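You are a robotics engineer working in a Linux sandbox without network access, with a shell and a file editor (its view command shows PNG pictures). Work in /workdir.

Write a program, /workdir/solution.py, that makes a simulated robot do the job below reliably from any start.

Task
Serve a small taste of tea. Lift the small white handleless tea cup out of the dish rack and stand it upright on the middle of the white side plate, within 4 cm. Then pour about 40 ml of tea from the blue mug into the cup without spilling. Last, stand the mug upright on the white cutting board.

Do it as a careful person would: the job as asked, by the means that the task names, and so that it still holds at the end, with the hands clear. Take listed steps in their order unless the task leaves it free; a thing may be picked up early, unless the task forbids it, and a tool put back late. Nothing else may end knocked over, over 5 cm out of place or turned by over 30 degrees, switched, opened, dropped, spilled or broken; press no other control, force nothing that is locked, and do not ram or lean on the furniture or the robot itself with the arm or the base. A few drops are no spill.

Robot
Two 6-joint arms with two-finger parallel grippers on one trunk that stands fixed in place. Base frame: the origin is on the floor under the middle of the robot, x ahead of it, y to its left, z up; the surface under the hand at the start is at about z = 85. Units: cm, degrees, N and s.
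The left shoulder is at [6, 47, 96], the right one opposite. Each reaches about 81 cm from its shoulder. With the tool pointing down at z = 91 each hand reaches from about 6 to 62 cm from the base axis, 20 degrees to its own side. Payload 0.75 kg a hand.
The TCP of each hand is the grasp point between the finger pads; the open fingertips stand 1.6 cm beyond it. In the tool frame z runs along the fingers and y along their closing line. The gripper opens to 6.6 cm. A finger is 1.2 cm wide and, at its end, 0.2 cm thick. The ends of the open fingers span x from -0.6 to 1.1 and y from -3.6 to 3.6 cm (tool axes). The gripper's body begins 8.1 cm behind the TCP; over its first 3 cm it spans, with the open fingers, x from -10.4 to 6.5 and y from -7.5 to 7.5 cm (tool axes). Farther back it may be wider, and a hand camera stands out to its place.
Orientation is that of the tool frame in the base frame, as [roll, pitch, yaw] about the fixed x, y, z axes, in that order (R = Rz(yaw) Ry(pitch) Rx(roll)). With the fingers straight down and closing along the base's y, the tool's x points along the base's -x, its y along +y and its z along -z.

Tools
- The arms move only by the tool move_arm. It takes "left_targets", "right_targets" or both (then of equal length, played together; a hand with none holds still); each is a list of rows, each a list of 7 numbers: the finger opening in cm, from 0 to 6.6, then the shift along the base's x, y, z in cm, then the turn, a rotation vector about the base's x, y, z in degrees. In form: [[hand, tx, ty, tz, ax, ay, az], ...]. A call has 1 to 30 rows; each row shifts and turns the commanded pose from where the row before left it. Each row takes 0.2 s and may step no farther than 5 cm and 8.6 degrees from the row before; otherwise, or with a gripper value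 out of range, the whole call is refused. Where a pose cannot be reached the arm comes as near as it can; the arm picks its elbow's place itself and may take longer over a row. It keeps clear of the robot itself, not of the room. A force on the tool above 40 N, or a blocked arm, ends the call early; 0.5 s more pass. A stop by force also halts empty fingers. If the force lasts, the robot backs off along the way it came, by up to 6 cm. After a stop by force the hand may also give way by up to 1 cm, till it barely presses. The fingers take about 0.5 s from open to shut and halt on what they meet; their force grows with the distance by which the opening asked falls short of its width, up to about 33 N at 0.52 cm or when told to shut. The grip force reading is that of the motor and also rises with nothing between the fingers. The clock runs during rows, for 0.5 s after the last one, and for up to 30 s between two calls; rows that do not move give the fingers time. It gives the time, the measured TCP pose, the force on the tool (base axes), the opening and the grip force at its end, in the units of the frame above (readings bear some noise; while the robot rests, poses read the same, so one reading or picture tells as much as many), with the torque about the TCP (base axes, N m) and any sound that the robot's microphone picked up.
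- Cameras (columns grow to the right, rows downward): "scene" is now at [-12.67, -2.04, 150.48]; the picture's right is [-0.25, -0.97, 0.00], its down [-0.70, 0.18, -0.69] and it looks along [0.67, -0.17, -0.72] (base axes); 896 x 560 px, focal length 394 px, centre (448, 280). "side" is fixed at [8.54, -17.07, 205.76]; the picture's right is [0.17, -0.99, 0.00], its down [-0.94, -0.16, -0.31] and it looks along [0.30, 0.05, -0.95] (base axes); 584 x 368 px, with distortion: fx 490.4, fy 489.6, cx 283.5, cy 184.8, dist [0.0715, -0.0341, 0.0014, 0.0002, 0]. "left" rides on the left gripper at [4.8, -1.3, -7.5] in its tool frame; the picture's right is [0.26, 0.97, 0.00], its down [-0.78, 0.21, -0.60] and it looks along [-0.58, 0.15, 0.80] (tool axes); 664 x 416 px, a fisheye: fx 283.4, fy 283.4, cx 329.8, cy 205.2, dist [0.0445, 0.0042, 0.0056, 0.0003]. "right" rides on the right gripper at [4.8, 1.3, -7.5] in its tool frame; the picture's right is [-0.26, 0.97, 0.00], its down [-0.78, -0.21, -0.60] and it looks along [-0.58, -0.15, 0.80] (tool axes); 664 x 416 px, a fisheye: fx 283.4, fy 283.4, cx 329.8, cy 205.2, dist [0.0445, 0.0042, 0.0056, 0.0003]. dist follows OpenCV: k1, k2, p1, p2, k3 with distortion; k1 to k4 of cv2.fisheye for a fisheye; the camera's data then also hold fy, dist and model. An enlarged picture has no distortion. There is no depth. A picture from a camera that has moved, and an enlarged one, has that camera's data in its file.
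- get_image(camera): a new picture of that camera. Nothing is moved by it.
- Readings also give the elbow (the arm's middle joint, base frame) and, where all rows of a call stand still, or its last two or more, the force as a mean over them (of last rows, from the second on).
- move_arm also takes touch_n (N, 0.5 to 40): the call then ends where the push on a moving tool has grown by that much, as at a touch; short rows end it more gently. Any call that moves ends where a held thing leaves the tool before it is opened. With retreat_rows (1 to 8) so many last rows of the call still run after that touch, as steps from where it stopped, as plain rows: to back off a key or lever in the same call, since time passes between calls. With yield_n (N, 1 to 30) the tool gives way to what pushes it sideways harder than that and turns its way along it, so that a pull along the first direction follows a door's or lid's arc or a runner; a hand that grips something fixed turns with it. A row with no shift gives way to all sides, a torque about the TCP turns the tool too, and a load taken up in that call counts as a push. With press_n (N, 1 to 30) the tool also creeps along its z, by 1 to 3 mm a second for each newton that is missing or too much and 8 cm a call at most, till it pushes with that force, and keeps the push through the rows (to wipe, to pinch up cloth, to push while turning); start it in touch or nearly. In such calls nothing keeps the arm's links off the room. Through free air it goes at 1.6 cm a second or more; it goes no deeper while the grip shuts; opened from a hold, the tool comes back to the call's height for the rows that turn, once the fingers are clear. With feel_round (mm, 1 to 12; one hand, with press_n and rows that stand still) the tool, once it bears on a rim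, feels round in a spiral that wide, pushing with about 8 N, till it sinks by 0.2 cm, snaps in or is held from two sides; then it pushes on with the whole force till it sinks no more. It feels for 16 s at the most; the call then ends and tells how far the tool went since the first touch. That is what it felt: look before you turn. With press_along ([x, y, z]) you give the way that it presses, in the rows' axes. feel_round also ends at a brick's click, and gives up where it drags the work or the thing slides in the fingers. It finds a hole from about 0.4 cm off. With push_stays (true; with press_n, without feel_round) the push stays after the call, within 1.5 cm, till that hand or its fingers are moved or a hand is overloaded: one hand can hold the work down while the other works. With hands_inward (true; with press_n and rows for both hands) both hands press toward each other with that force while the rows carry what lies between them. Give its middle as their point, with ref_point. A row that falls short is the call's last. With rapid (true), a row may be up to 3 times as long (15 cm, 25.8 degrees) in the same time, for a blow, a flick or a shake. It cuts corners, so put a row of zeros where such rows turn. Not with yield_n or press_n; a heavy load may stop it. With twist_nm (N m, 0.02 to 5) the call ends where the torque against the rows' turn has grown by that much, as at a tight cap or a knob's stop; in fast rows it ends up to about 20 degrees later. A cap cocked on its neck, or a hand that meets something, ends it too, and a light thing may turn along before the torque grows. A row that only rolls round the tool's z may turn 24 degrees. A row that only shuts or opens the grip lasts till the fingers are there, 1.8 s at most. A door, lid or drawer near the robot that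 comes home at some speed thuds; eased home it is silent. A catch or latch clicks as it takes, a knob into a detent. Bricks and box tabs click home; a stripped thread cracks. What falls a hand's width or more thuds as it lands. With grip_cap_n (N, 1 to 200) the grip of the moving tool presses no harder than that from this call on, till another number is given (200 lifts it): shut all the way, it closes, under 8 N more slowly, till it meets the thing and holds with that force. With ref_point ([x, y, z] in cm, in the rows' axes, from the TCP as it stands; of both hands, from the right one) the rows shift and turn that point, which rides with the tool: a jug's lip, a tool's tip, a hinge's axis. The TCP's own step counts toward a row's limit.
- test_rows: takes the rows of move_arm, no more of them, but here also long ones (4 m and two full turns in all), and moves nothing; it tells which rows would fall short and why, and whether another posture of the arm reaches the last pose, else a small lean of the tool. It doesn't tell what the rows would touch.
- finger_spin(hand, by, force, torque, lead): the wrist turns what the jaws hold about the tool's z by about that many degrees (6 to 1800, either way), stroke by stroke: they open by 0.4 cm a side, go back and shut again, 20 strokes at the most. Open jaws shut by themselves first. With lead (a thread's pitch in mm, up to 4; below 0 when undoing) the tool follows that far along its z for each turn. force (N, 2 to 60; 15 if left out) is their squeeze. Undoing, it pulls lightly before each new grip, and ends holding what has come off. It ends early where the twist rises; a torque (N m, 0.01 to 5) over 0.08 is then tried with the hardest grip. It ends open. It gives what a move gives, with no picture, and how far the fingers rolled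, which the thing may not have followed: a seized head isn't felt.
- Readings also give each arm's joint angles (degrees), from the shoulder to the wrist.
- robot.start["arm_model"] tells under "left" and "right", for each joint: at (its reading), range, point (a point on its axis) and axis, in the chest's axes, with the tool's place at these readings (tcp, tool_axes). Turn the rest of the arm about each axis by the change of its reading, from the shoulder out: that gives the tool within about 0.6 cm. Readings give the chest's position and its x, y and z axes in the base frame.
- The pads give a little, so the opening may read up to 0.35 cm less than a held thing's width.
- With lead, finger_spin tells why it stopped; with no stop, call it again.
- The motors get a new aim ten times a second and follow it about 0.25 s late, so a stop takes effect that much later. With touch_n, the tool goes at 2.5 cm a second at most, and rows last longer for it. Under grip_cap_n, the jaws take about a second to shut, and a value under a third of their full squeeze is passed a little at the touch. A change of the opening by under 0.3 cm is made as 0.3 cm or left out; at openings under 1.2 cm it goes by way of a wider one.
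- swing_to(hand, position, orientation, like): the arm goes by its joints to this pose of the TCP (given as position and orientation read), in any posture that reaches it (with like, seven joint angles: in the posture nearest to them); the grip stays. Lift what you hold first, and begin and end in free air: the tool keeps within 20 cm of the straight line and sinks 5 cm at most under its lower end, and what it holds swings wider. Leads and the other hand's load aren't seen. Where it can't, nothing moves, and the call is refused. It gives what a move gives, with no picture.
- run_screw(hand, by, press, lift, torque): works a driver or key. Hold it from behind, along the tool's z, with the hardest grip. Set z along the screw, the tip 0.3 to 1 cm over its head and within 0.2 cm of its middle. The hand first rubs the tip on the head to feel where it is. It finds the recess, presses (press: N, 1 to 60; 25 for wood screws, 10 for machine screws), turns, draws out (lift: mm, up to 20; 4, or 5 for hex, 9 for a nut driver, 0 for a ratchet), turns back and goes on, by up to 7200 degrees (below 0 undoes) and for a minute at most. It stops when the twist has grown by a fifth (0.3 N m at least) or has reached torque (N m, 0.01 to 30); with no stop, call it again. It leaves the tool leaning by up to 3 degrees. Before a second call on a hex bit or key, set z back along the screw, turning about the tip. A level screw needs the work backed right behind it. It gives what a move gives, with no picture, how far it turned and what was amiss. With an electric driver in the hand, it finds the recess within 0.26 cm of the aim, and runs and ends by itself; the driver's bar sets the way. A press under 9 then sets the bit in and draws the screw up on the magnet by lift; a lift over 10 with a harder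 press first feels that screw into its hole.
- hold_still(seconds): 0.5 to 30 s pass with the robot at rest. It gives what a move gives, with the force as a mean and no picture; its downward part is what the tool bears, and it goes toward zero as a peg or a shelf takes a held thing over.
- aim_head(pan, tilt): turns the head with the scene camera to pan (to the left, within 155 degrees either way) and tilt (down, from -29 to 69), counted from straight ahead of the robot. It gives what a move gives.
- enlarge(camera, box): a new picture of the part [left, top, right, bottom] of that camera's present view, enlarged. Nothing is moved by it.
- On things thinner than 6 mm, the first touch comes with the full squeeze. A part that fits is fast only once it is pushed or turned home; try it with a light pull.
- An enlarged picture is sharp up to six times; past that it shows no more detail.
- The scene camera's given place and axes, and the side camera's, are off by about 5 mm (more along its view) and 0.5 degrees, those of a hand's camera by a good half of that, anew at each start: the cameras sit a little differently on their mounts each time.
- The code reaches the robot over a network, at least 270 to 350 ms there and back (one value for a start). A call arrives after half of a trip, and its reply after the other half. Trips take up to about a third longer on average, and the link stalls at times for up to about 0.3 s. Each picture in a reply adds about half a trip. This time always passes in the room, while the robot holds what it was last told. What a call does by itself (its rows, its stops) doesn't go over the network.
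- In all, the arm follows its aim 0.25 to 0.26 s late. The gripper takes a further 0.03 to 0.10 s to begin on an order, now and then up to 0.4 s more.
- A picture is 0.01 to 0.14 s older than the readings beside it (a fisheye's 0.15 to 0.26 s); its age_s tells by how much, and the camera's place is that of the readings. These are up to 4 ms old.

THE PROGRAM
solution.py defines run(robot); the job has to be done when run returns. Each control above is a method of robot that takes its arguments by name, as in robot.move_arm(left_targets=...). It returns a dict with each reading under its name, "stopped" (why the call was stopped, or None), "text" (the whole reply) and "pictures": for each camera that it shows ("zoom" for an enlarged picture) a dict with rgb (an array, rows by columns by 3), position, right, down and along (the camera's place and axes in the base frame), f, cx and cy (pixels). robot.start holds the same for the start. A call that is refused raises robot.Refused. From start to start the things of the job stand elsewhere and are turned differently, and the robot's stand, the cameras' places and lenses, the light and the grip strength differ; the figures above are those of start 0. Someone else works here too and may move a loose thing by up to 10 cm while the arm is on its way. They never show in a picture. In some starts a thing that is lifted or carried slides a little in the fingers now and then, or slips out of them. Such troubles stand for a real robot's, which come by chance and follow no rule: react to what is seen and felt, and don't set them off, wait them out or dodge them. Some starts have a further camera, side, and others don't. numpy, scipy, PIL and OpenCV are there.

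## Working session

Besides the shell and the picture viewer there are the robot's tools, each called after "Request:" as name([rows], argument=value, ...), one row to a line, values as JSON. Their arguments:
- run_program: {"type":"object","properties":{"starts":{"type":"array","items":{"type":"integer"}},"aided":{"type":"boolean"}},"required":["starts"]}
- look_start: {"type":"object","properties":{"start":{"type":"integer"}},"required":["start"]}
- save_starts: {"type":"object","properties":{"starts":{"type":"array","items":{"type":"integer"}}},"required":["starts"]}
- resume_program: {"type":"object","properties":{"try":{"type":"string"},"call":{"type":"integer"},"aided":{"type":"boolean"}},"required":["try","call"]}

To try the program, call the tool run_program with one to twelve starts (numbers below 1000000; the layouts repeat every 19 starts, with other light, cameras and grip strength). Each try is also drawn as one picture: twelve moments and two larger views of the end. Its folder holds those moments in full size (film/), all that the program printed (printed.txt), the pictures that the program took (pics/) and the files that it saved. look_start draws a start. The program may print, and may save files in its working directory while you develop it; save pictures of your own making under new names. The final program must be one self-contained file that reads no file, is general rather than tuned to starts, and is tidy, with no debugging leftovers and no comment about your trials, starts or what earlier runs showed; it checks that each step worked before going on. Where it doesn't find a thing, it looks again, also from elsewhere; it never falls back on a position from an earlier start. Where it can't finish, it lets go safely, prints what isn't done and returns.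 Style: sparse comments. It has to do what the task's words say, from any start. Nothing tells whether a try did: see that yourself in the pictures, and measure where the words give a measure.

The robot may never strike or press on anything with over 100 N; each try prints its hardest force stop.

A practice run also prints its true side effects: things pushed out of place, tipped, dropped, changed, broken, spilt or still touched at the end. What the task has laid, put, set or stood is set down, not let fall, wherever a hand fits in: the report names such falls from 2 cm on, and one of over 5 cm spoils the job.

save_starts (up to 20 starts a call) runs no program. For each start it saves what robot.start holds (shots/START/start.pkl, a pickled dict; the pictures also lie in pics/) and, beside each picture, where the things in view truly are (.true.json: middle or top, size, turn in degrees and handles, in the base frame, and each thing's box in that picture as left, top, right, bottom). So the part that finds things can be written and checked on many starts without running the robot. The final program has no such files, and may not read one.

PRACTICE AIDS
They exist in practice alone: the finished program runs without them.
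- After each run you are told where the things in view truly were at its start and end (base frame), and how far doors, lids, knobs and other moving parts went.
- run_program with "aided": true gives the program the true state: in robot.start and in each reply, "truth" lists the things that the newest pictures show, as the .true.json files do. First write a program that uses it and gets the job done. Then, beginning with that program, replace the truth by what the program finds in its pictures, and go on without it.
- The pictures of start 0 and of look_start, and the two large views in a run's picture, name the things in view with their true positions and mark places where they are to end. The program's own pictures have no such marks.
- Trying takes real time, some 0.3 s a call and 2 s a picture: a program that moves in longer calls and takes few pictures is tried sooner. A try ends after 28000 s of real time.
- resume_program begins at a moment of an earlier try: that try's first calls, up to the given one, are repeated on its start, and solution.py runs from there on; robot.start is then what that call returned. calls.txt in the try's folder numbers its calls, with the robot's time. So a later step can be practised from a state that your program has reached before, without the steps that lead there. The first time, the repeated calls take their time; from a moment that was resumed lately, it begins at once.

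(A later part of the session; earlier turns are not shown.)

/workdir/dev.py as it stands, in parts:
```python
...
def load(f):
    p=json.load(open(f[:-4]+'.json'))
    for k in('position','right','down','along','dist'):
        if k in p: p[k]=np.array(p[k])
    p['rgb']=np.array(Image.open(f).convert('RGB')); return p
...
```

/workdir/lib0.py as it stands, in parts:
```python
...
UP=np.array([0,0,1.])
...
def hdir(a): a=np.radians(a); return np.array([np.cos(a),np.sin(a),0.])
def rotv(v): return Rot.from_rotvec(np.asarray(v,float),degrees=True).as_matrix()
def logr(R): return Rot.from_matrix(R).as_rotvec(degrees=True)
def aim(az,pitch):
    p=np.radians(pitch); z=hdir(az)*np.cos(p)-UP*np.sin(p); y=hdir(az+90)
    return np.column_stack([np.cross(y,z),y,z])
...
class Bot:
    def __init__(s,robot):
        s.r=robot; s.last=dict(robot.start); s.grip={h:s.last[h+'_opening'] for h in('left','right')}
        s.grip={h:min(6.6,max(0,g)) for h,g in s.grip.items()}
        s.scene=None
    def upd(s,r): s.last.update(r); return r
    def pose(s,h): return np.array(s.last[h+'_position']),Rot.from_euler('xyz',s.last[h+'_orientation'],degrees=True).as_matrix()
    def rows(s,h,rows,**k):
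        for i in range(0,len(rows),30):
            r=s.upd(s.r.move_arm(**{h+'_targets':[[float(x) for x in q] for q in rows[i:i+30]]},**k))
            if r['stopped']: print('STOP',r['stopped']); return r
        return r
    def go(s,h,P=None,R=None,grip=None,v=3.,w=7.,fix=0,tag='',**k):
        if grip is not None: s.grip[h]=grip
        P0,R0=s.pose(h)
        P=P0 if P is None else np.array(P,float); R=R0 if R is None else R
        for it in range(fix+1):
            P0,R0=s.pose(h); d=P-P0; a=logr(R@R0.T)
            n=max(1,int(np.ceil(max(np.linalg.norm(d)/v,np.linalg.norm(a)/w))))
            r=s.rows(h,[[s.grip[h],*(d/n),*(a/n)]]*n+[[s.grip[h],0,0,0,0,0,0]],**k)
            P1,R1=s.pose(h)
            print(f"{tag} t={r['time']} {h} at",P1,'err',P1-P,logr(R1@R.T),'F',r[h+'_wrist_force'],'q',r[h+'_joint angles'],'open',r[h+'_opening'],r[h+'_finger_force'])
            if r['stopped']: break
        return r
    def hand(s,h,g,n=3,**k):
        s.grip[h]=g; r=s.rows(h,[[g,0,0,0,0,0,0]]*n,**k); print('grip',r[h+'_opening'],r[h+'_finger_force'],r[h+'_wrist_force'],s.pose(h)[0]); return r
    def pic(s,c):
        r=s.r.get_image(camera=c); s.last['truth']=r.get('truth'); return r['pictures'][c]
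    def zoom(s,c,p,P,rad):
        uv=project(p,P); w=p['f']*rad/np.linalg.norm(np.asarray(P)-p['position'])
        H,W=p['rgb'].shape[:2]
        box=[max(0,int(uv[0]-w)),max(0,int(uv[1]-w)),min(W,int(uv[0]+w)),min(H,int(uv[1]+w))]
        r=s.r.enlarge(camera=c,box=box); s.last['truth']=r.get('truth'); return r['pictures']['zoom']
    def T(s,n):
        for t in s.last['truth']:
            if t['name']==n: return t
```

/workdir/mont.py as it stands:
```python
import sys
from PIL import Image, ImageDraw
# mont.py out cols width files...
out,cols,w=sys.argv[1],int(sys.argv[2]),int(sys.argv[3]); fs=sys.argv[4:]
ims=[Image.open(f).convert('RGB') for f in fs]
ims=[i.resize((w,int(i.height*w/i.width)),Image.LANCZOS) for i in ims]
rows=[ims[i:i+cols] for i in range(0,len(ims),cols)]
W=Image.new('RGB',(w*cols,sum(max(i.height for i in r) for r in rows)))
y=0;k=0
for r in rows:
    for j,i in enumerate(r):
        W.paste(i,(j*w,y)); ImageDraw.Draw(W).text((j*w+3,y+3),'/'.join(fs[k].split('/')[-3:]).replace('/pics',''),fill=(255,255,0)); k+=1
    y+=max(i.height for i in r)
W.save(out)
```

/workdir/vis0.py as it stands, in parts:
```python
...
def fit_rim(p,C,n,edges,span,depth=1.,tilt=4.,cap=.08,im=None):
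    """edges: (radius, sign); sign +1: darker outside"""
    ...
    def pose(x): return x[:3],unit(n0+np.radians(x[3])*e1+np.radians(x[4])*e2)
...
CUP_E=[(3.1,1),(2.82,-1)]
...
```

View /workdir/pics/a.png

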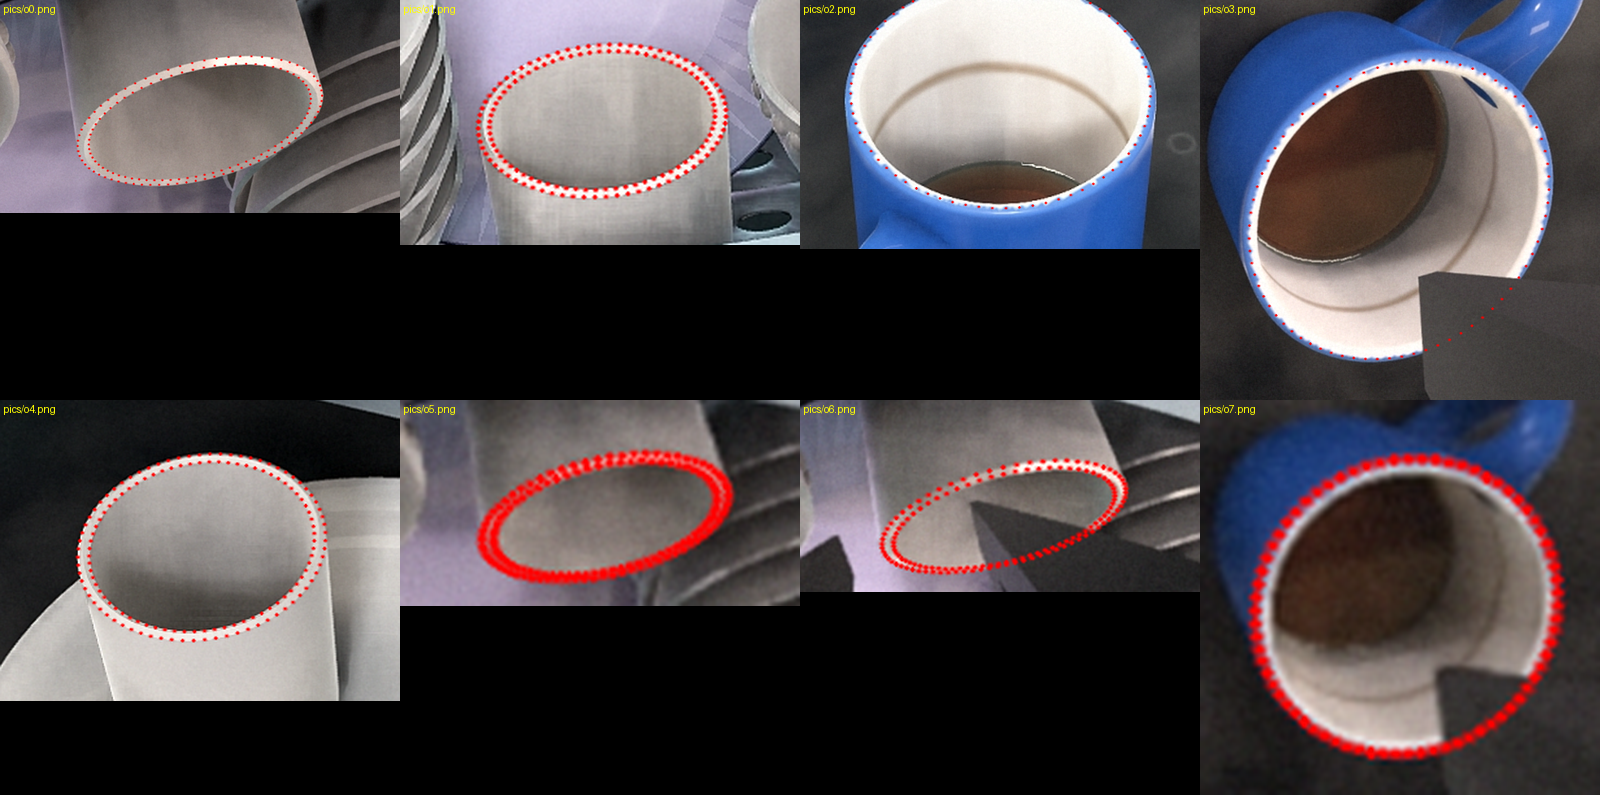

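```bash
cd /workdir; python3 - <<'E'
s=open('lib0.py').read()
s=s.replace("        s.scene=None\n","        s.cmd={h:list(s.pose(h)) for h in('left','right')}\n")
s=s.replace("""        for i in range(0,len(rows),30):
""","""        for q in rows: s.cmd[h]=[s.cmd[h][0]+q[1:4],rotv(q[4:7])@s.cmd[h][1]]
        for i in range(0,len(rows),30):
""")
s=s.replace("'F',r[h+'_wrist_force']","'lag',P1-s.cmd[h][0],logr(R1@s.cmd[h][1].T).round(1),'F',r[h+'_wrist_force']")
s=s.replace("'err',P1-P,logr(R1@R.T),","'err',P1-P,")
s=s.replace("'q',r[h+'_joint angles'],","'q',np.delete(r[h+'_joint angles'],2).round().astype(int),")
s+='''    def tr(s,n,tag=''):
        t=s.T(n)
        print('   TRUE',tag,n,None if t is None else (t['centre'],t['yaw'],t['tilt'],t['foot_top_z']))
'''
open('lib0.py','w').write(s)
E
cat > e2.py <<'E'
CUP='small tea cup'
def run(robot):
    b=Bot(robot)
    robot.aim_head(pan=0,tilt=45)
    p=b.pic('scene')
    c=np.array([58,-7.8,96.7]); az=50; R=aim(az,45); z=R[:,2]; X=hdir(0)
    def grasp(c): return c+hdir(az+90)*2.55+hdir(az)*.3-UP*1.1
    G=grasp(c)
    b.go('right',G-X*12+UP*8-hdir(az)*3,R,grip=6.6)
    b.go('right',G+UP*5.5-hdir(az)*4-hdir(az+90)*2-X*3,R,fix=1,v=2)
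    q=b.pic('right'); zq=b.zoom('right',q,c,5.5)
    c,n,ql=fit_rim(zq,c,UP,CUP_E,2.5,2,5); print('FIT',c,n*57.3,ql)
    G=grasp(c)
    b.go('right',G+UP*5,R,grip=2.4,v=1,fix=1)
    for i in range(7):
        b.go('right',b.pose('right')[0]+UP*.6,R,v=.3)
    b.pic('scene'); b.tr('dish rack')
    b.go('right',G+UP*3.3-hdir(az)*1,R,v=1,fix=2)
    b.pic('right')
    b.go('right',G,R,v=.6,fix=1)
    q=b.pic('right'); b.zoom('scene',p,c,9); b.tr(CUP)
    b.hand('right',0)
    q=b.pic('right'); b.zoom('scene',p,c,9); b.tr(CUP)
    b.go('right',G+UP*6.8,R,v=.8,fix=1)
    q=b.pic('right'); b.zoom('scene',p,c+UP*6,9); b.tr(CUP)
    b.go('right',G+UP*6.8-X*4,R,v=.8)
    q=b.pic('right'); b.tr(CUP)
    b.go('right',G+UP*6.8-X*11,R,v=1)
    q=b.pic('right'); b.tr(CUP)
    c2=np.array([35,9.1,92.6]); az=60; R=aim(az,45)
    G=grasp(c2)
    b.go('right',G+UP*11,R,v=2)
    b.go('right',G+UP*2,R,v=2,fix=1)
    b.zoom('scene',p,c2,9); b.tr(CUP)
    for i in range(7):
        b.rows('right',[[0,0,0,-.25,0,0,0]]*2); print(b.pose('right')[0],b.pose('right')[0]-b.cmd['right'][0],b.last['right_wrist_force']); b.tr(CUP)
    b.rows('right',[[0,0,0,.25,0,0,0]]*3)
    b.hand('right',2.6)
    b.go('right',b.pose('right')[0]-R[:,2]*2+UP*5,None,v=1)
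    b.zoom('scene',p,c2,9); b.tr(CUP)
E
cat lib0.py vis0.py e2.py > solution.py
```

```text
(no output)
```

Request:
run_program(starts=[0], aided=true)

```text
start 0: the program ran to its end; ended at 72 s after 51 calls; force stops 0; side effects: none; picture: runs/005_start0/film.png
truly, at the start (base frame, cm): small tea cup middle [58.0, -7.8, 93.2], turned -90.0 degrees; side plate top [35.0, 9.1, 85.6], turned 176.0 degrees; mug middle [32.2, -12.5, 89.7], turned 132.0 degrees; board top [38.1, -39.7, 86.1], turned -94.0 degrees; beaded rice bowl middle [62.1, -16.3, 123.6], turned -60.0 degrees; plastic board middle [38.1, -39.7, 85.5], turned -94.0 degrees; dish rack middle [63.0, -4.3, 106.0], turned -90.0 degrees; beaded rice bowl middle [60.3, -17.8, 92.8], turned -90.0 degrees
truly, at the end (base frame, cm): small tea cup middle [35.5, 9.1, 89.1], turned -56.0 degrees; side plate top [35.0, 9.1, 85.6], turned 176.0 degrees; mug middle [32.2, -12.5, 89.7], turned 132.0 degrees; board top [38.1, -39.7, 86.1], turned -94.0 degrees; side plate middle [35.0, 9.1, 86.0], turned 176.0 degrees; cream soup bowl middle [60.2, 1.5, 95.1], turned -90.0 degrees; cream soup bowl middle [60.2, 1.4, 96.4], turned -90.0 degrees; cream soup bowl middle [60.2, 1.5, 93.7], turned -90.0 degrees; cream soup bowl middle [60.2, 1.5, 97.8], turned -90.0 degrees; cream soup bowl middle [60.2, 1.5, 92.4], turned -90.0 degrees; dish rack middle [63.0, -4.3, 106.0], turned -90.0 degrees; beaded rice bowl middle [60.3, -17.8, 92.8], turned -90.0 degrees; patterned side plate middle [69.1, -7.0, 94.6], turned -99.0 degrees
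truly, parts that move: rice cooker heat dial turns from 210 (shut) to 0 (open) degrees: 210 at the start, 210 to 210 on the way, 210 at the end
.29 -0.25 -1.81] [-0.6  1.6  0.5] F [-12.3, -9.6, -6.9] q [ 37  34  62  13  43 -19] open 0.52 33.5
 t=42.7 right at [ 55.91  -5.42 100.89] err [ 0.06  0.22 -1.37] lag [-0.23 -0.02 -3.17] [-1.5  2.8  0.6] F [-4.7, -3.0, -9.6] q [ 37  34  61  13  44 -19] open 0.52 33.2
   TRUE  small tea cup ([58.3, -7.3, 97.8], -87.0, 6, [93.9, 101.8])
 t=46.0 right at [ 52.29  -5.63 102.92] err [0.44 0.01 0.66] lag [ 0.21 -0.01 -2.51] [-1.2  2.3  0.6] F [19.1, 13.4, 2.8] q [ 39  25  71  12  39 -17] open 0.51 33.0
   TRUE  small tea cup ([54.9, -7.5, 99.9], -86.0, 9, [95.7, 104.0])
 t=49.3 right at [ 44.74  -5.78 102.7 ] err [-0.11 -0.14  0.44] lag [ 0.1  -0.15 -2.07] [-1.1  1.8  0.4] F [13.2, 12.1, 2.0] q [46 14 89  5 32 -7] open 0.5 33.2
   TRUE  small tea cup ([47.3, -7.7, 99.5], -87.0, 8, [95.4, 103.6])
 t=53.1 right at [ 32.67  10.45 103.8 ] err [-0.27 -0.18  1.3 ] lag [-0.17 -0.34 -0.77] [-0.7  0.7  0.4] F [-7.6, -20.4, -7.7] q [67 28 67 -8 40 11] open 0.5 33.0
 t=55.4 right at [32.74 10.73 93.97] err [-0.2   0.1   0.47] lag [-0.37 -0.24 -0.3 ] [-0.3  0.5  0.4] F [0.7, 4.6, 5.8] q [ 67  33  77 -11  26  14] open 0.5 32.8
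 t=56.7 right at [32.99 10.6  93.42] err [ 0.05 -0.03 -0.08] lag [-0.32 -0.28 -0.38] [-0.1  0.7  0.4] F [-3.8, -5.7, 0.8] q [ 66  33  77 -10  25  13] open 0.5 33.3
   TRUE  small tea cup ([36.0, 9.0, 90.2], -77.0, 8, [86.1, 94.2])
[33.02 10.6  93.17] [-0.29 -0.28 -0.13] [0.7, 3.4, 4.7]
   TRUE  small tea cup ([36.0, 9.1, 89.9], -77.0, 8, [85.9, 94.0])
[33.   10.6  92.69] [-0.31 -0.28 -0.11] [2.4, 4.1, 5.0]
   TRUE  small tea cup ([36.0, 9.0, 89.5], -77.0, 8, [85.4, 93.5])
[33.08 10.69 92.67] [-0.23 -0.19  0.37] [0.7, 0.8, 7.3]
   TRUE  small tea cup ([36.1, 9.2, 89.5], -77.0, 8, [85.4, 93.6])
[33.12 10.79 92.66] [-0.19 -0.09  0.86] [1.3, 2.1, 9.3]
   TRUE  small tea cup ([36.2, 9.3, 89.5], -76.0, 9, [85.4, 93.6])
[33.16 10.88 92.65] [-0.15  0.    1.35] [-0.2, 2.1, 11.6]
   TRUE  small tea cup ([36.3, 9.4, 89.5], -76.0, 9, [85.3, 93.7])
[33.09 11.02 92.59] [-0.22  0.14  1.79] [1.1, 6.7, 14.7]
   TRUE  small tea cup ([36.2, 9.5, 89.5], -76.0, 9, [85.3, 93.7])
[33.1 11.1 92.6] [-0.21  0.22  2.3 ] [0.1, 3.6, 17.3]
   TRUE  small tea cup ([36.3, 9.6, 89.5], -76.0, 10, [85.3, 93.7])
grip 2.62 0.0 [0.3, 0.0, 0.2] [33.   11.11 92.56]
 t=71.7 right at [32.28  9.37 94.8 ] err [-0.01 -0.52 -4.17] lag [-0.33 -0.28 -2.67] [ 0.5 -0.2  1.5] F [2.7, 8.9, -6.1] q [ 66  29  81 -10  24  12] open 2.62 0.0
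   TRUE  small tea cup ([35.5, 9.1, 89.1], -56.0, 0, [85.6, 92.6])
```

```bash
cd /workdir; head -26 runs/005_start0/printed.txt | cut -c1-200; python3 mont.py pics/a.png 4 420 $(ls runs/005_start0/pics/*.png | grep -v -E "000_|side" | tail -n +4)
```

```text
 t=5.1 right at [ 41.89  -8.21 103.83] err [-0.42  0.02  0.23] lag [-0.42  0.02  0.23] [0.3 0.6 0.6] F [0.7, 2.4, 6.8] q [46  7 96  7 32 -9] open 6.6 0.0
 t=7.4 right at [ 52.16 -10.54 100.25] err [-0.04 -0.26 -0.85] lag [-0.46 -0.24 -0.62] [0.2 0.7 0.9] F [-15.8, -9.2, -3.3] q [ 35  21  84  20  33 -28] open 6.6 0.1
 t=8.8 right at [ 52.47 -10.53 101.17] err [ 0.27 -0.25  0.07] lag [-0.19 -0.49 -0.55] [-0.1  0.8  0.6] F [-14.1, -10.2, -4.6] q [ 35  21  82  18  35 -26] open 6.6 0.0
FIT [57.61 -7.51 96.56] [-0.41  1.36 57.28] 0.8541666666666666
 t=12.4 right at [ 55.81  -5.61 100.38] err [-0.04  0.03 -0.08] lag [-0.23 -0.46 -0.63] [0.  1.  0.6] F [-18.0, -13.2, -5.7] q [ 37  33  64  15  40 -21] open 2.4 0.0
 t=13.8 right at [ 55.88  -5.56 100.54] err [0.03 0.08 0.08] lag [-0.2  -0.38 -0.55] [-0.   1.   0.6] F [-18.2, -14.2, -3.8] q [ 37  33  64  14  40 -20] open 2.4 0.1
 t=15.2 right at [ 55.89  -5.53 100.69] err [ 0.01  0.03 -0.45] lag [-0.19 -0.35 -1.  ] [-0.2  1.3  0.6] F [-14.8, -11.9, -5.3] q [ 37  33  63  14  41 -20] open 2.4 0.1
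 t=16.7 right at [ 55.91  -5.56 100.95] err [ 0.02 -0.03 -0.34] lag [-0.17 -0.38 -1.34] [-0.5  1.6  0.6] F [-12.9, -10.6, -6.5] q [ 37  33  62  14  42 -20] open 2.4 0.0
 t=18.1 right at [ 55.98  -5.53 101.15] err [ 0.07  0.03 -0.4 ] lag [-0.1  -0.35 -1.74] [-0.8  1.6  0.6] F [-10.3, -8.4, -5.6] q [ 37  33  62  14  42 -20] open 2.4 0.0
 t=19.7 right at [ 55.95  -5.38 101.56] err [-0.03  0.15 -0.19] lag [-0.13 -0.2  -1.93] [-0.5  1.8  0.7] F [-9.9, -5.8, -8.0] q [ 37  33  62  14  42 -20] open 2.4 0.0
 t=21.2 right at [ 56.06  -5.45 102.37] err [ 0.11 -0.07  0.21] lag [-0.02 -0.27 -1.72] [-0.8  1.7  0.9] F [-10.6, -8.4, -7.6] q [ 37  33  60  13  44 -19] open 2.4 0.0
 t=22.6 right at [ 56.04  -5.48 102.79] err [-0.02 -0.03 -0.18] lag [-0.04 -0.3  -1.9 ] [-1.   1.9  0.5] F [-9.3, -7.4, -7.8] q [ 37  33  59  13  45 -18] open 2.4 0.0
 t=24.1 right at [ 55.92  -5.35 102.94] err [-0.12  0.13 -0.45] lag [-0.16 -0.17 -2.35] [-0.9  2.3  0.5] F [-7.1, -5.2, -7.3] q [ 37  33  59  13  45 -19] open 2.4 0.0
   TRUE  dish rack ([63.0, -4.3, 106.0], -90.0, 0, [85.0, 127.0])
 t=26.8 right at [55.29 -6.27 98.65] err [ 0.08  0.14 -0.11] lag [-0.08 -0.03 -2.45] [-1.   2.4  0.6] F [20.7, 15.1, 1.3] q [ 37  31  70  16  36 -23] open 2.4 0.0
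 t=28.1 right at [55.17 -6.37 98.71] err [-0.04  0.04 -0.05] lag [-0.12  0.01 -2.5 ] [-1.1  2.5  0.7] F [19.5, 15.7, 1.2] q [ 37  31  70  16  36 -23] open 2.4 0.1
 t=29.4 right at [55.25 -6.46 98.74] err [ 0.04 -0.05 -0.02] lag [-0.08 -0.04 -2.52] [-1.1  2.5  0.8] F [15.6, 12.4, -1.1] q [ 36  31  70  16  36 -23] open 2.4 0.0
 t=32.2 right at [55.88 -5.99 97.93] err [ 0.03 -0.35  2.47] lag [-0.05 -0.39 -0.05] [0.1 0.9 0.7] F [-0.3, -0.1, 5.6] q [ 36  32  71  18  32 -25] open 2.4 0.1
 t=34.3 right at [55.77 -5.7  96.22] err [-0.08 -0.06  0.76] lag [-0.13 -0.45  0.71] [0.8 0.1 0.3] F [-5.7, -6.0, 7.2] q [ 37  34  71  17  31 -24] open 2.39 0.2
   TRUE  small tea cup ([58.0, -7.8, 93.2], -90.0, 0, [89.7, 96.7])
grip 0.85 33.3 [-10.1, -8.3, 4.7] [55.75 -5.62 96.14]
   TRUE  small tea cup ([57.8, -8.1, 93.3], -97.0, 2, [89.7, 96.9])
 t=40.8 right at [55.71 -5.52 99.82] err [-0.14  0.12 -2.44] lag [-0.29 -0.25 -1.81] [-0.6  1.6  0.5] F [-12.3, -9.6, -6.9] q [ 37  34  62  13  43 -19] open 0.52 33.5
 t=42.7 right at [ 55.91  -5.42 100.89] err [ 0.06  0.22 -1.37] lag [-0.23 -0.02 -3.17] [-1.5  2.8  0.6] F [-4.7, -3.0, -9.6] q [ 37  34  61  13  44 -19] open 0.52 33.2
   TRUE  small tea cup ([58.3, -7.3, 97.8], -87.0, 6, [93.9, 101.8])
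 t=46.0 right at [ 52.29  -5.63 102.92] err [0.44 0.01 0.66] lag [ 0.21 -0.01 -2.51] [-1.2  2.3  0.6] F [19.1, 13.4, 2.8] q [ 39  25  71  12  39 -17] open 0.51 33.0
```

View /workdir/pics/a.png

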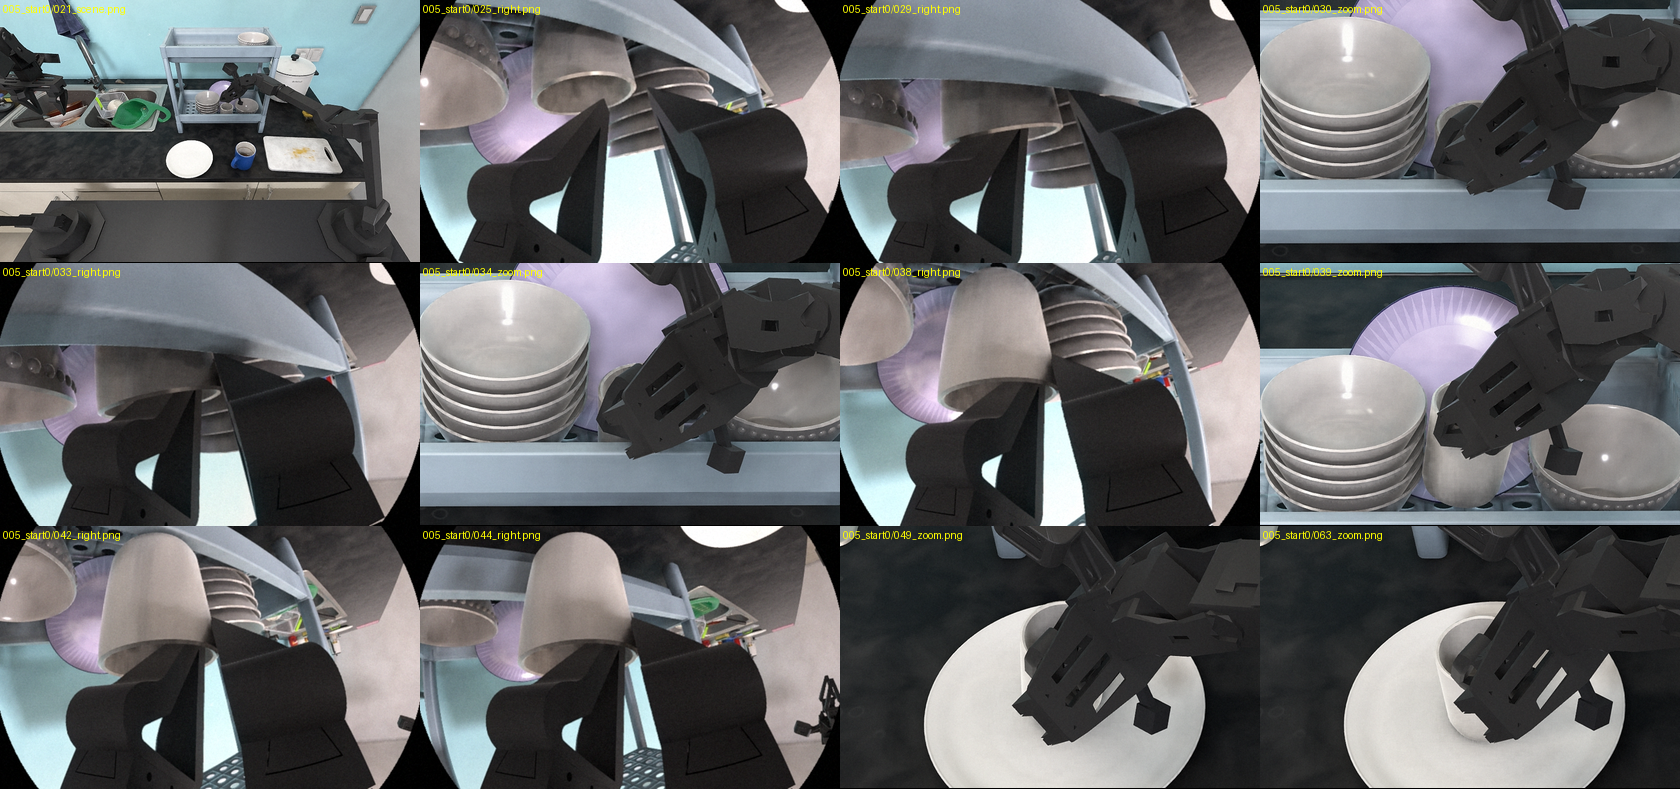

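```bash
cd /workdir; cat > kin0.py <<'E'
def ry(a): a=np.radians(a); c,s=np.cos(a),np.sin(a); return np.array([[c,0,s],[0,1,0],[-s,0,c]])
def rz(a): a=np.radians(a); c,s=np.cos(a),np.sin(a); return np.array([[c,-s,0],[s,c,0],[0,0,1]])
def wrap(a): return (a+180)%360-180
class Kin:
    def __init__(s,start,h):
        m=start['arm_model'][h]; p=np.array(m['point']); s.S=p[1]+start['chest position']
        s.sg=np.sign(m['axis'][0][2]); s.sign=np.array([s.sg,1,1,s.sg,1,s.sg])
        s.L=[np.linalg.norm(p[3]-p[1]),np.linalg.norm(p[5]-p[3]),np.linalg.norm(m['tcp']-p[5])]
        u=p[3]-p[1]; s.bend=np.degrees(np.arctan2(u@hdir(s.sg*m['at'][0]),u[2]))-m['at'][1]
    def fk(s,q):
        A=rz(q[0]); F=A@ry(q[1]+q[2]); R=F@rz(q[3])@ry(q[4])@rz(q[5])
        return s.S+s.L[0]*(A@ry(q[1]+s.bend))[:,2]+s.L[1]*F[:,2]+s.L[2]*R[:,2],R
    def ik(s,P,R,near=None):
        w=P-s.L[2]*R[:,2]-s.S; d=np.linalg.norm(w); a,b=s.L[:2]
        c=(d*d-a*a-b*b)/(2*a*b)
        if c>1: return None
        e=np.arccos(c); q1=np.degrees(np.arctan2(w[1],w[0]))
        up=np.degrees(np.arctan2(np.hypot(w[0],w[1]),w[2])-np.arctan2(b*np.sin(e),a+b*np.cos(e)))
        q2=up-s.bend; q3=np.degrees(e)+s.bend
        M=(rz(q1)@ry(q2+q3)).T@R
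        q5=np.degrees(np.arccos(np.clip(M[2,2],-1,1))); q4=np.degrees(np.arctan2(M[1,2],M[0,2])); q6=np.degrees(np.arctan2(M[2,1],-M[2,0]))
        sols=[np.array([q1,q2,q3,q4,q5,q6]),np.array([q1,q2,q3,q4+180,-q5,q6+180])]
        near=np.zeros(6)+[0,0,0,0,45,0] if near is None else near
        sols=[near+wrap(q-near) for q in sols]
        return min(sols,key=lambda q:np.abs(q-near).sum())
    def read(s,r,h): return np.delete(r[h+'_joint angles'],2)*s.sign
E
cat > e3.py <<'E'
def run(robot):
    b=Bot(robot); rng=np.random.default_rng(int(abs(robot.start['right_position'][0])*100)); log=[]
    K={h:Kin(robot.start,h) for h in('left','right')}
    b.go('left',[28,42,115],aim(0,85))
    h='right'; k=K[h]; q=k.read(b.last,h)
    for i in range(16):
        while 1:
            P=np.array([rng.uniform(28,40),rng.uniform(-45,20),rng.uniform(104,112)])
            rad=np.degrees(np.arctan2(P[1]+47,P[0]-6)); R=aim(rad+rng.uniform(-25,25),rng.uniform(35,60))
            if i%3==2: R=rotv(hdir(rad)*-rng.uniform(20,60))@R
            t=k.ik(P,R)
            if t is not None and t[2]>40 and t[4]>20 and abs(t[3])<100: break
        for j in range(4):
            if j: t=t+rng.choice([-1,1],6)*rng.uniform(.5,3.5,6)*[1,.8,1,1,1,1]
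            P,R=k.fk(t); P0,R0=b.cmd[h]; d=P-P0; a=logr(R@R0.T)
            n=max(2,int(np.ceil(max(np.linalg.norm(d)/3,np.linalg.norm(a)/6))))
            r=b.rows(h,[[6.6,*(d/n),*(a/n)]]*n+[[6.6,0,0,0,0,0,0]])
            log.append((j,t.copy(),k.read(r,h),b.pose(h),r[h+'_wrist_force'],r[h+'_moment']))
        r=b.upd(robot.hold_still(seconds=2)); log.append((4,t.copy(),k.read(r,h),b.pose(h),r[h+'_wrist_force'],r[h+'_moment']))
    pickle.dump((log,k.__dict__,{a:v for a,v in robot.start.items() if a!='pictures'}),open('fr.pkl','wb'))
E
cat lib0.py kin0.py e3.py > solution.py
```

```text
(no output)
```

Request:
run_program(starts=[0,1,2], aided=true)

```text
start 0: the program ran to its end; ended at 166 s after 81 calls; force stops 0; side effects: none; picture: runs/006_start0/film.png
truly, at the start (base frame, cm): small tea cup middle [58.0, -7.8, 93.2], turned -90.0 degrees; side plate top [35.0, 9.1, 85.6], turned 176.0 degrees; mug middle [32.2, -12.5, 89.7], turned 132.0 degrees; board top [38.1, -39.7, 86.1], turned -94.0 degrees; beaded rice bowl middle [62.1, -16.3, 123.6], turned -60.0 degrees; plastic board middle [38.1, -39.7, 85.5], turned -94.0 degrees; dish rack middle [63.0, -4.3, 106.0], turned -90.0 degrees; beaded rice bowl middle [60.3, -17.8, 92.8], turned -90.0 degrees
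truly, at the end (base frame, cm): small tea cup middle [58.0, -7.8, 93.2], turned -90.0 degrees; side plate top [35.0, 9.1, 85.6], turned 176.0 degrees; mug middle [32.2, -12.5, 89.7], turned 132.0 degrees; board top [38.1, -39.7, 86.1], turned -94.0 degrees; plastic board middle [38.1, -39.7, 85.5], turned -94.0 degrees; scrubbing brush middle [63.0, -57.7, 89.2], turned -90.0 degrees; side plate middle [35.0, 9.1, 86.0], turned 176.0 degrees; beaded rice bowl middle [60.3, -17.8, 92.8], turned -90.0 degrees; beaded rice bowl middle [62.1, -16.3, 123.6], turned -60.0 degrees
truly, parts that move: rice cooker heat dial turns from 210 (shut) to 0 (open) degrees: 210 at the start, 210 to 210 on the way, 210 at the end
 t=1.3 left at [ 28.3   41.86 114.88] err [ 0.3  -0.14 -0.12] lag [ 0.3  -0.14 -0.12] [0.1 0.9 0.1] F [10.3, -0.1, 9.9] q [ 14 -25  97  -1 104  14] open 6.6 0.2

start 1: the program ran to its end; ended at 163 s after 81 calls; force stops 0; side effects: none; picture: runs/006_start1/film.png
truly, at the start (base frame, cm): small tea cup middle [58.0, -2.8, 93.2], turned -90.0 degrees; side plate top [37.9, 15.4, 85.6], turned 179.0 degrees; mug middle [38.6, -3.5, 89.7], turned 166.0 degrees; board top [37.0, -31.0, 86.1], turned -90.0 degrees; beaded rice bowl middle [62.1, -11.3, 123.6], turned -60.0 degrees; plastic board middle [37.0, -31.0, 85.5], turned -90.0 degrees; beaded rice bowl middle [60.3, -12.8, 92.8], turned -90.0 degrees; dish rack middle [63.0, 0.7, 106.0], turned -90.0 degrees
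truly, at the end (base frame, cm): small tea cup middle [58.0, -2.8, 93.2], turned -90.0 degrees; side plate top [37.9, 15.4, 85.6], turned 179.0 degrees; mug middle [38.6, -3.5, 89.7], turned 166.0 degrees; board top [37.0, -31.0, 86.1], turned -90.0 degrees; side plate middle [37.9, 15.4, 86.0], turned 179.0 degrees; cream soup bowl middle [60.2, 6.5, 97.8], turned -90.0 degrees; cream soup bowl middle [60.2, 6.4, 96.4], turned -90.0 degrees; cream soup bowl middle [60.2, 6.5, 95.1], turned -90.0 degrees; cream soup bowl middle [60.3, 6.5, 93.7], turned -90.0 degrees; dish rack middle [63.0, 0.7, 106.0], turned -90.0 degrees; cream soup bowl middle [60.3, 6.5, 92.4], turned -90.0 degrees; beaded rice bowl middle [62.1, -11.3, 123.6], turned -60.0 degrees; beaded rice bowl middle [60.3, -12.8, 92.8], turned -90.0 degrees
truly, parts that move: rice cooker heat dial turns from 210 (shut) to 0 (open) degrees: 210 at the start, 210 to 210 on the way, 210 at the end
 t=1.3 left at [ 28.17  41.9  114.88] err [ 0.17 -0.1  -0.12] lag [ 0.17 -0.1  -0.12] [0.1 0.4 0. ] F [9.5, -0.1, 8.7] q [ 14 -25  98  -1 103  14] open 6.6 0.1

start 2: the program ran to its end; ended at 161 s after 81 calls; force stops 0; side effects: none; picture: runs/006_start2/film.png
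truly, at the start (base frame, cm): small tea cup middle [58.0, -7.8, 93.2], turned -90.0 degrees; side plate top [37.8, 11.8, 85.6], turned 86.0 degrees; mug middle [40.0, -22.4, 89.7], turned 88.0 degrees; board top [40.5, -45.6, 86.1], turned 4.0 degrees; beaded rice bowl middle [62.1, -16.3, 123.6], turned -60.0 degrees; dish rack middle [63.0, -4.2, 106.0], turned -90.0 degrees; beaded rice bowl middle [60.3, -17.8, 92.8], turned -90.0 degrees; cream soup bowl middle [60.2, 1.5, 97.8], turned -90.0 degrees; plastic board middle [40.5, -45.6, 85.5], turned 4.0 degrees; cream soup bowl middle [60.2, 1.4, 96.4], turned -90.0 degrees; cream soup bowl middle [60.2, 1.5, 95.1], turned -90.0 degrees; cream soup bowl middle [60.3, 1.5, 93.7], turned -90.0 degrees
truly, at the end (base frame, cm): small tea cup middle [58.0, -7.8, 93.2], turned -90.0 degrees; side plate top [37.8, 11.8, 85.6], turned 86.0 degrees; mug middle [40.0, -22.4, 89.7], turned 88.0 degrees; board top [40.5, -45.6, 86.1], turned 4.0 degrees; side plate middle [37.8, 11.8, 86.0], turned 86.0 degrees; cream soup bowl middle [60.2, 1.5, 97.8], turned -90.0 degrees; cream soup bowl middle [60.2, 1.4, 96.4], turned -90.0 degrees; cream soup bowl middle [60.2, 1.5, 95.1], turned -90.0 degrees; dish rack middle [63.0, -4.2, 106.0], turned -90.0 degrees; cream soup bowl middle [60.3, 1.5, 93.7], turned -90.0 degrees; cream soup bowl middle [60.3, 1.5, 92.4], turned -90.0 degrees; beaded rice bowl middle [60.3, -17.8, 92.8], turned -90.0 degrees; beaded rice bowl middle [62.1, -16.3, 123.6], turned -60.0 degrees; patterned side plate middle [69.1, -7.0, 94.6], turned -99.0 degrees
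truly, parts that move: rice cooker heat dial turns from 210 (shut) to 0 (open) degrees: 210 at the start, 210 to 210 on the way, 210 at the end
 t=1.3 left at [ 28.09  42.06 114.9 ] err [ 0.09  0.06 -0.1 ] lag [ 0.09  0.06 -0.1 ] [0.2 1.  0. ] F [9.8, -0.5, 9.4] q [ 14 -25  97  -1 104  13] open 6.59 0.1
```

```bash
cd /workdir; cat > t.py <<'E'
exec(open('lib0.py').read()); exec(open('kin0.py').read())
import glob
from PIL import Image, ImageDraw
W=Image.new('RGB',(1500,900),'white'); D=ImageDraw.Draw(W)
for si,f in enumerate(sorted(glob.glob('runs/006_*/**/fr.pkl',recursive=True))):
    log,kd,st=pickle.load(open(f,'rb')); k=Kin(st,'right'); print(f,k.L,k.bend)
    e=np.array([k.fk(l[2])[0]-l[3][0] for l in log]); print('fk err',e.mean(0),e.std(0), np.std([logr(k.fk(l[2])[1]@l[3][1].T) for l in log],0))
    print('hold drift',np.abs([log[i][2]-log[i-1][2] for i in range(len(log)) if log[i][0]==4]).mean(0))
    for i in range(1,len(log)):
        j,t,q=log[i][:3]
        if j==4: continue
        mv=q-log[i-1][2]; lag=q-t
        P,R=k.fk(q); reach=np.hypot(*(P-R[:,2]*20-k.S)[:2])
        for a in range(6):
            x=(a%3)*500+250+(reach-45)*11; y=(a//3)*450+225-lag[a]*70
            col='gray' if abs(mv[a])<.25 else ('red' if mv[a]>0 else 'blue')
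            (D.ellipse if si==0 else D.rectangle)([x-3,y-3,x+3,y+3],outline=col,fill=col if si==2 else None)
for a in range(6):
    for v in (-2,-1,0,1,2): y=(a//3)*450+225-v*70; D.line([(a%3)*500+10,y,(a%3)*500+490,y],fill='black' if v==0 else (220,220,220)); D.text(((a%3)*500+10,y),f'q{a+1} {v}',fill='black')
W.save('pics/a.png')
E
python3 t.py
```

```text
runs/006_start0/fr.pkl [np.float64(30.58880350716582), np.float64(29.99891164692479), np.float64(19.98114611327388)] 11.22918377633374
fk err [ 0.   -0.01  0.01] [0.02 0.02 0.03] [0.06 0.05 0.05]
hold drift [0.05 0.07 0.11 0.03 0.04 0.03]
runs/006_start1/fr.pkl [np.float64(30.587706680952724), np.float64(29.99674982393926), np.float64(19.980685673920203)] 11.229425347213468
fk err [ 0.02 -0.   -0.01] [0.02 0.02 0.03] [0.06 0.06 0.06]
hold drift [0.02 0.06 0.16 0.02 0.08 0.01]
runs/006_start2/fr.pkl [np.float64(30.58078645162678), np.float64(30.000854987816595), np.float64(19.97060589967165)] 11.219713199513025
fk err [-0.01  0.01  0.  ] [0.02 0.02 0.03] [0.05 0.05 0.06]
hold drift [0.03 0.04 0.11 0.01 0.03 0.02]
```

View /workdir/pics/a.png

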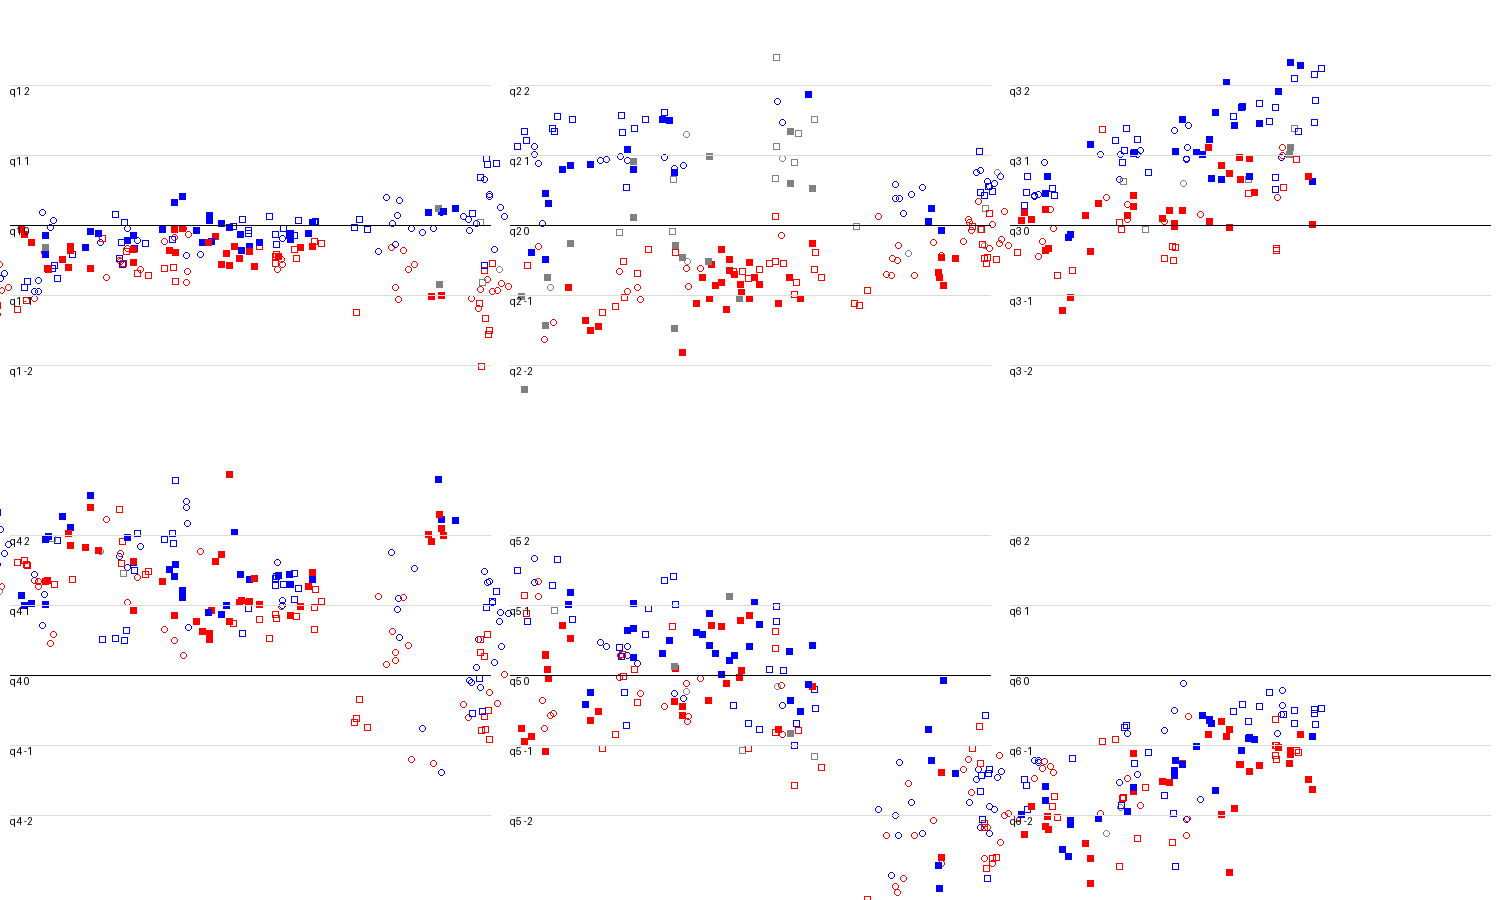

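```bash
cd /workdir; cat > t.py <<'E'
exec(open('lib0.py').read()); exec(open('kin0.py').read())
import glob
for si,f in enumerate(sorted(glob.glob('runs/006_*/**/fr.pkl',recursive=True))):
    log,kd,st=pickle.load(open(f,'rb')); k=Kin(st,'right'); print(f,st['right_position'],st['right_orientation'])
    R0=Rot.from_euler('xyz',st['right_orientation'],degrees=True).as_matrix(); dR=aim(0,90)
    for mode in (1,):
      rows=[]
      for i in range(1,len(log)):
        j,t,q=log[i][:3]
        if j in(4,0): continue
        P,R=k.fk(t)
        if mode: R=R@R0.T@dR
        t=k.ik(P,R,t)
        mv=q-log[i-1][2]; P,R=k.fk(q); g=np.hypot(*(P-R[:,2]*20-k.S)[:2])/60
        rows.append((q-t,mv,g))
      for a in range(6):
        r=[(l[a],np.sign(m[a]),g) for l,m,g in rows if abs(m[a])>.3]; r=np.array(r)
        A=np.c_[np.ones(len(r)),r[:,2]-1,-r[:,1],-r[:,1]*(r[:,2]-1)]
        x=np.linalg.lstsq(A,r[:,0],rcond=None)[0]; print(mode,a+1,len(r),'sag@1,slope,half@1,slope',x,'res',np.std(A@x-r[:,0]).round(2))
E
python3 t.py
```

```text
runs/006_start0/fr.pkl [27.79, -21.99, 117.54] [-179.5, -0.4, -179.9]
1 1 46 sag@1,slope,half@1,slope [0.43 1.51 0.16 0.07] res 0.36
1 2 43 sag@1,slope,half@1,slope [0.67 1.05 1.59 1.5 ] res 0.2
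1 3 42 sag@1,slope,half@1,slope [1.02 1.7  0.43 0.  ] res 0.16
1 4 44 sag@1,slope,half@1,slope [ 0.27 -0.8   0.35  0.45] res 0.34
1 5 47 sag@1,slope,half@1,slope [ 0.02 -1.19  0.09 -0.41] res 0.38
1 6 46 sag@1,slope,half@1,slope [-0.26  1.26  0.24  0.26] res 0.45
runs/006_start1/fr.pkl [29.5, -19.66, 117.52] [-179.6, -0.2, -179.9]
1 1 48 sag@1,slope,half@1,slope [0.2  1.04 0.19 0.08] res 0.27
1 2 37 sag@1,slope,half@1,slope [1.18 1.91 1.43 0.76] res 0.23
1 3 41 sag@1,slope,half@1,slope [0.96 1.61 0.64 0.23] res 0.27
1 4 46 sag@1,slope,half@1,slope [ 0.31 -0.85  0.33  0.69] res 0.29
1 5 46 sag@1,slope,half@1,slope [-0.17 -1.1   0.3  -0.12] res 0.48
1 6 48 sag@1,slope,half@1,slope [0.04 2.18 0.29 0.26] res 0.36
runs/006_start2/fr.pkl [29.21, -20.07, 117.56] [-179.7, -0.3, -179.9]
1 1 47 sag@1,slope,half@1,slope [0.25 1.15 0.14 0.07] res 0.26
1 2 29 sag@1,slope,half@1,slope [1.2  2.41 1.5  1.21] res 0.25
1 3 45 sag@1,slope,half@1,slope [0.95 1.8  0.32 0.02] res 0.4
1 4 46 sag@1,slope,half@1,slope [ 0.73 -0.54  0.14  0.19] res 0.47
1 5 45 sag@1,slope,half@1,slope [ 0.08 -1.96  0.13 -0.36] res 0.6
1 6 48 sag@1,slope,half@1,slope [-0.71  1.19  0.02 -0.13] res 0.6
```

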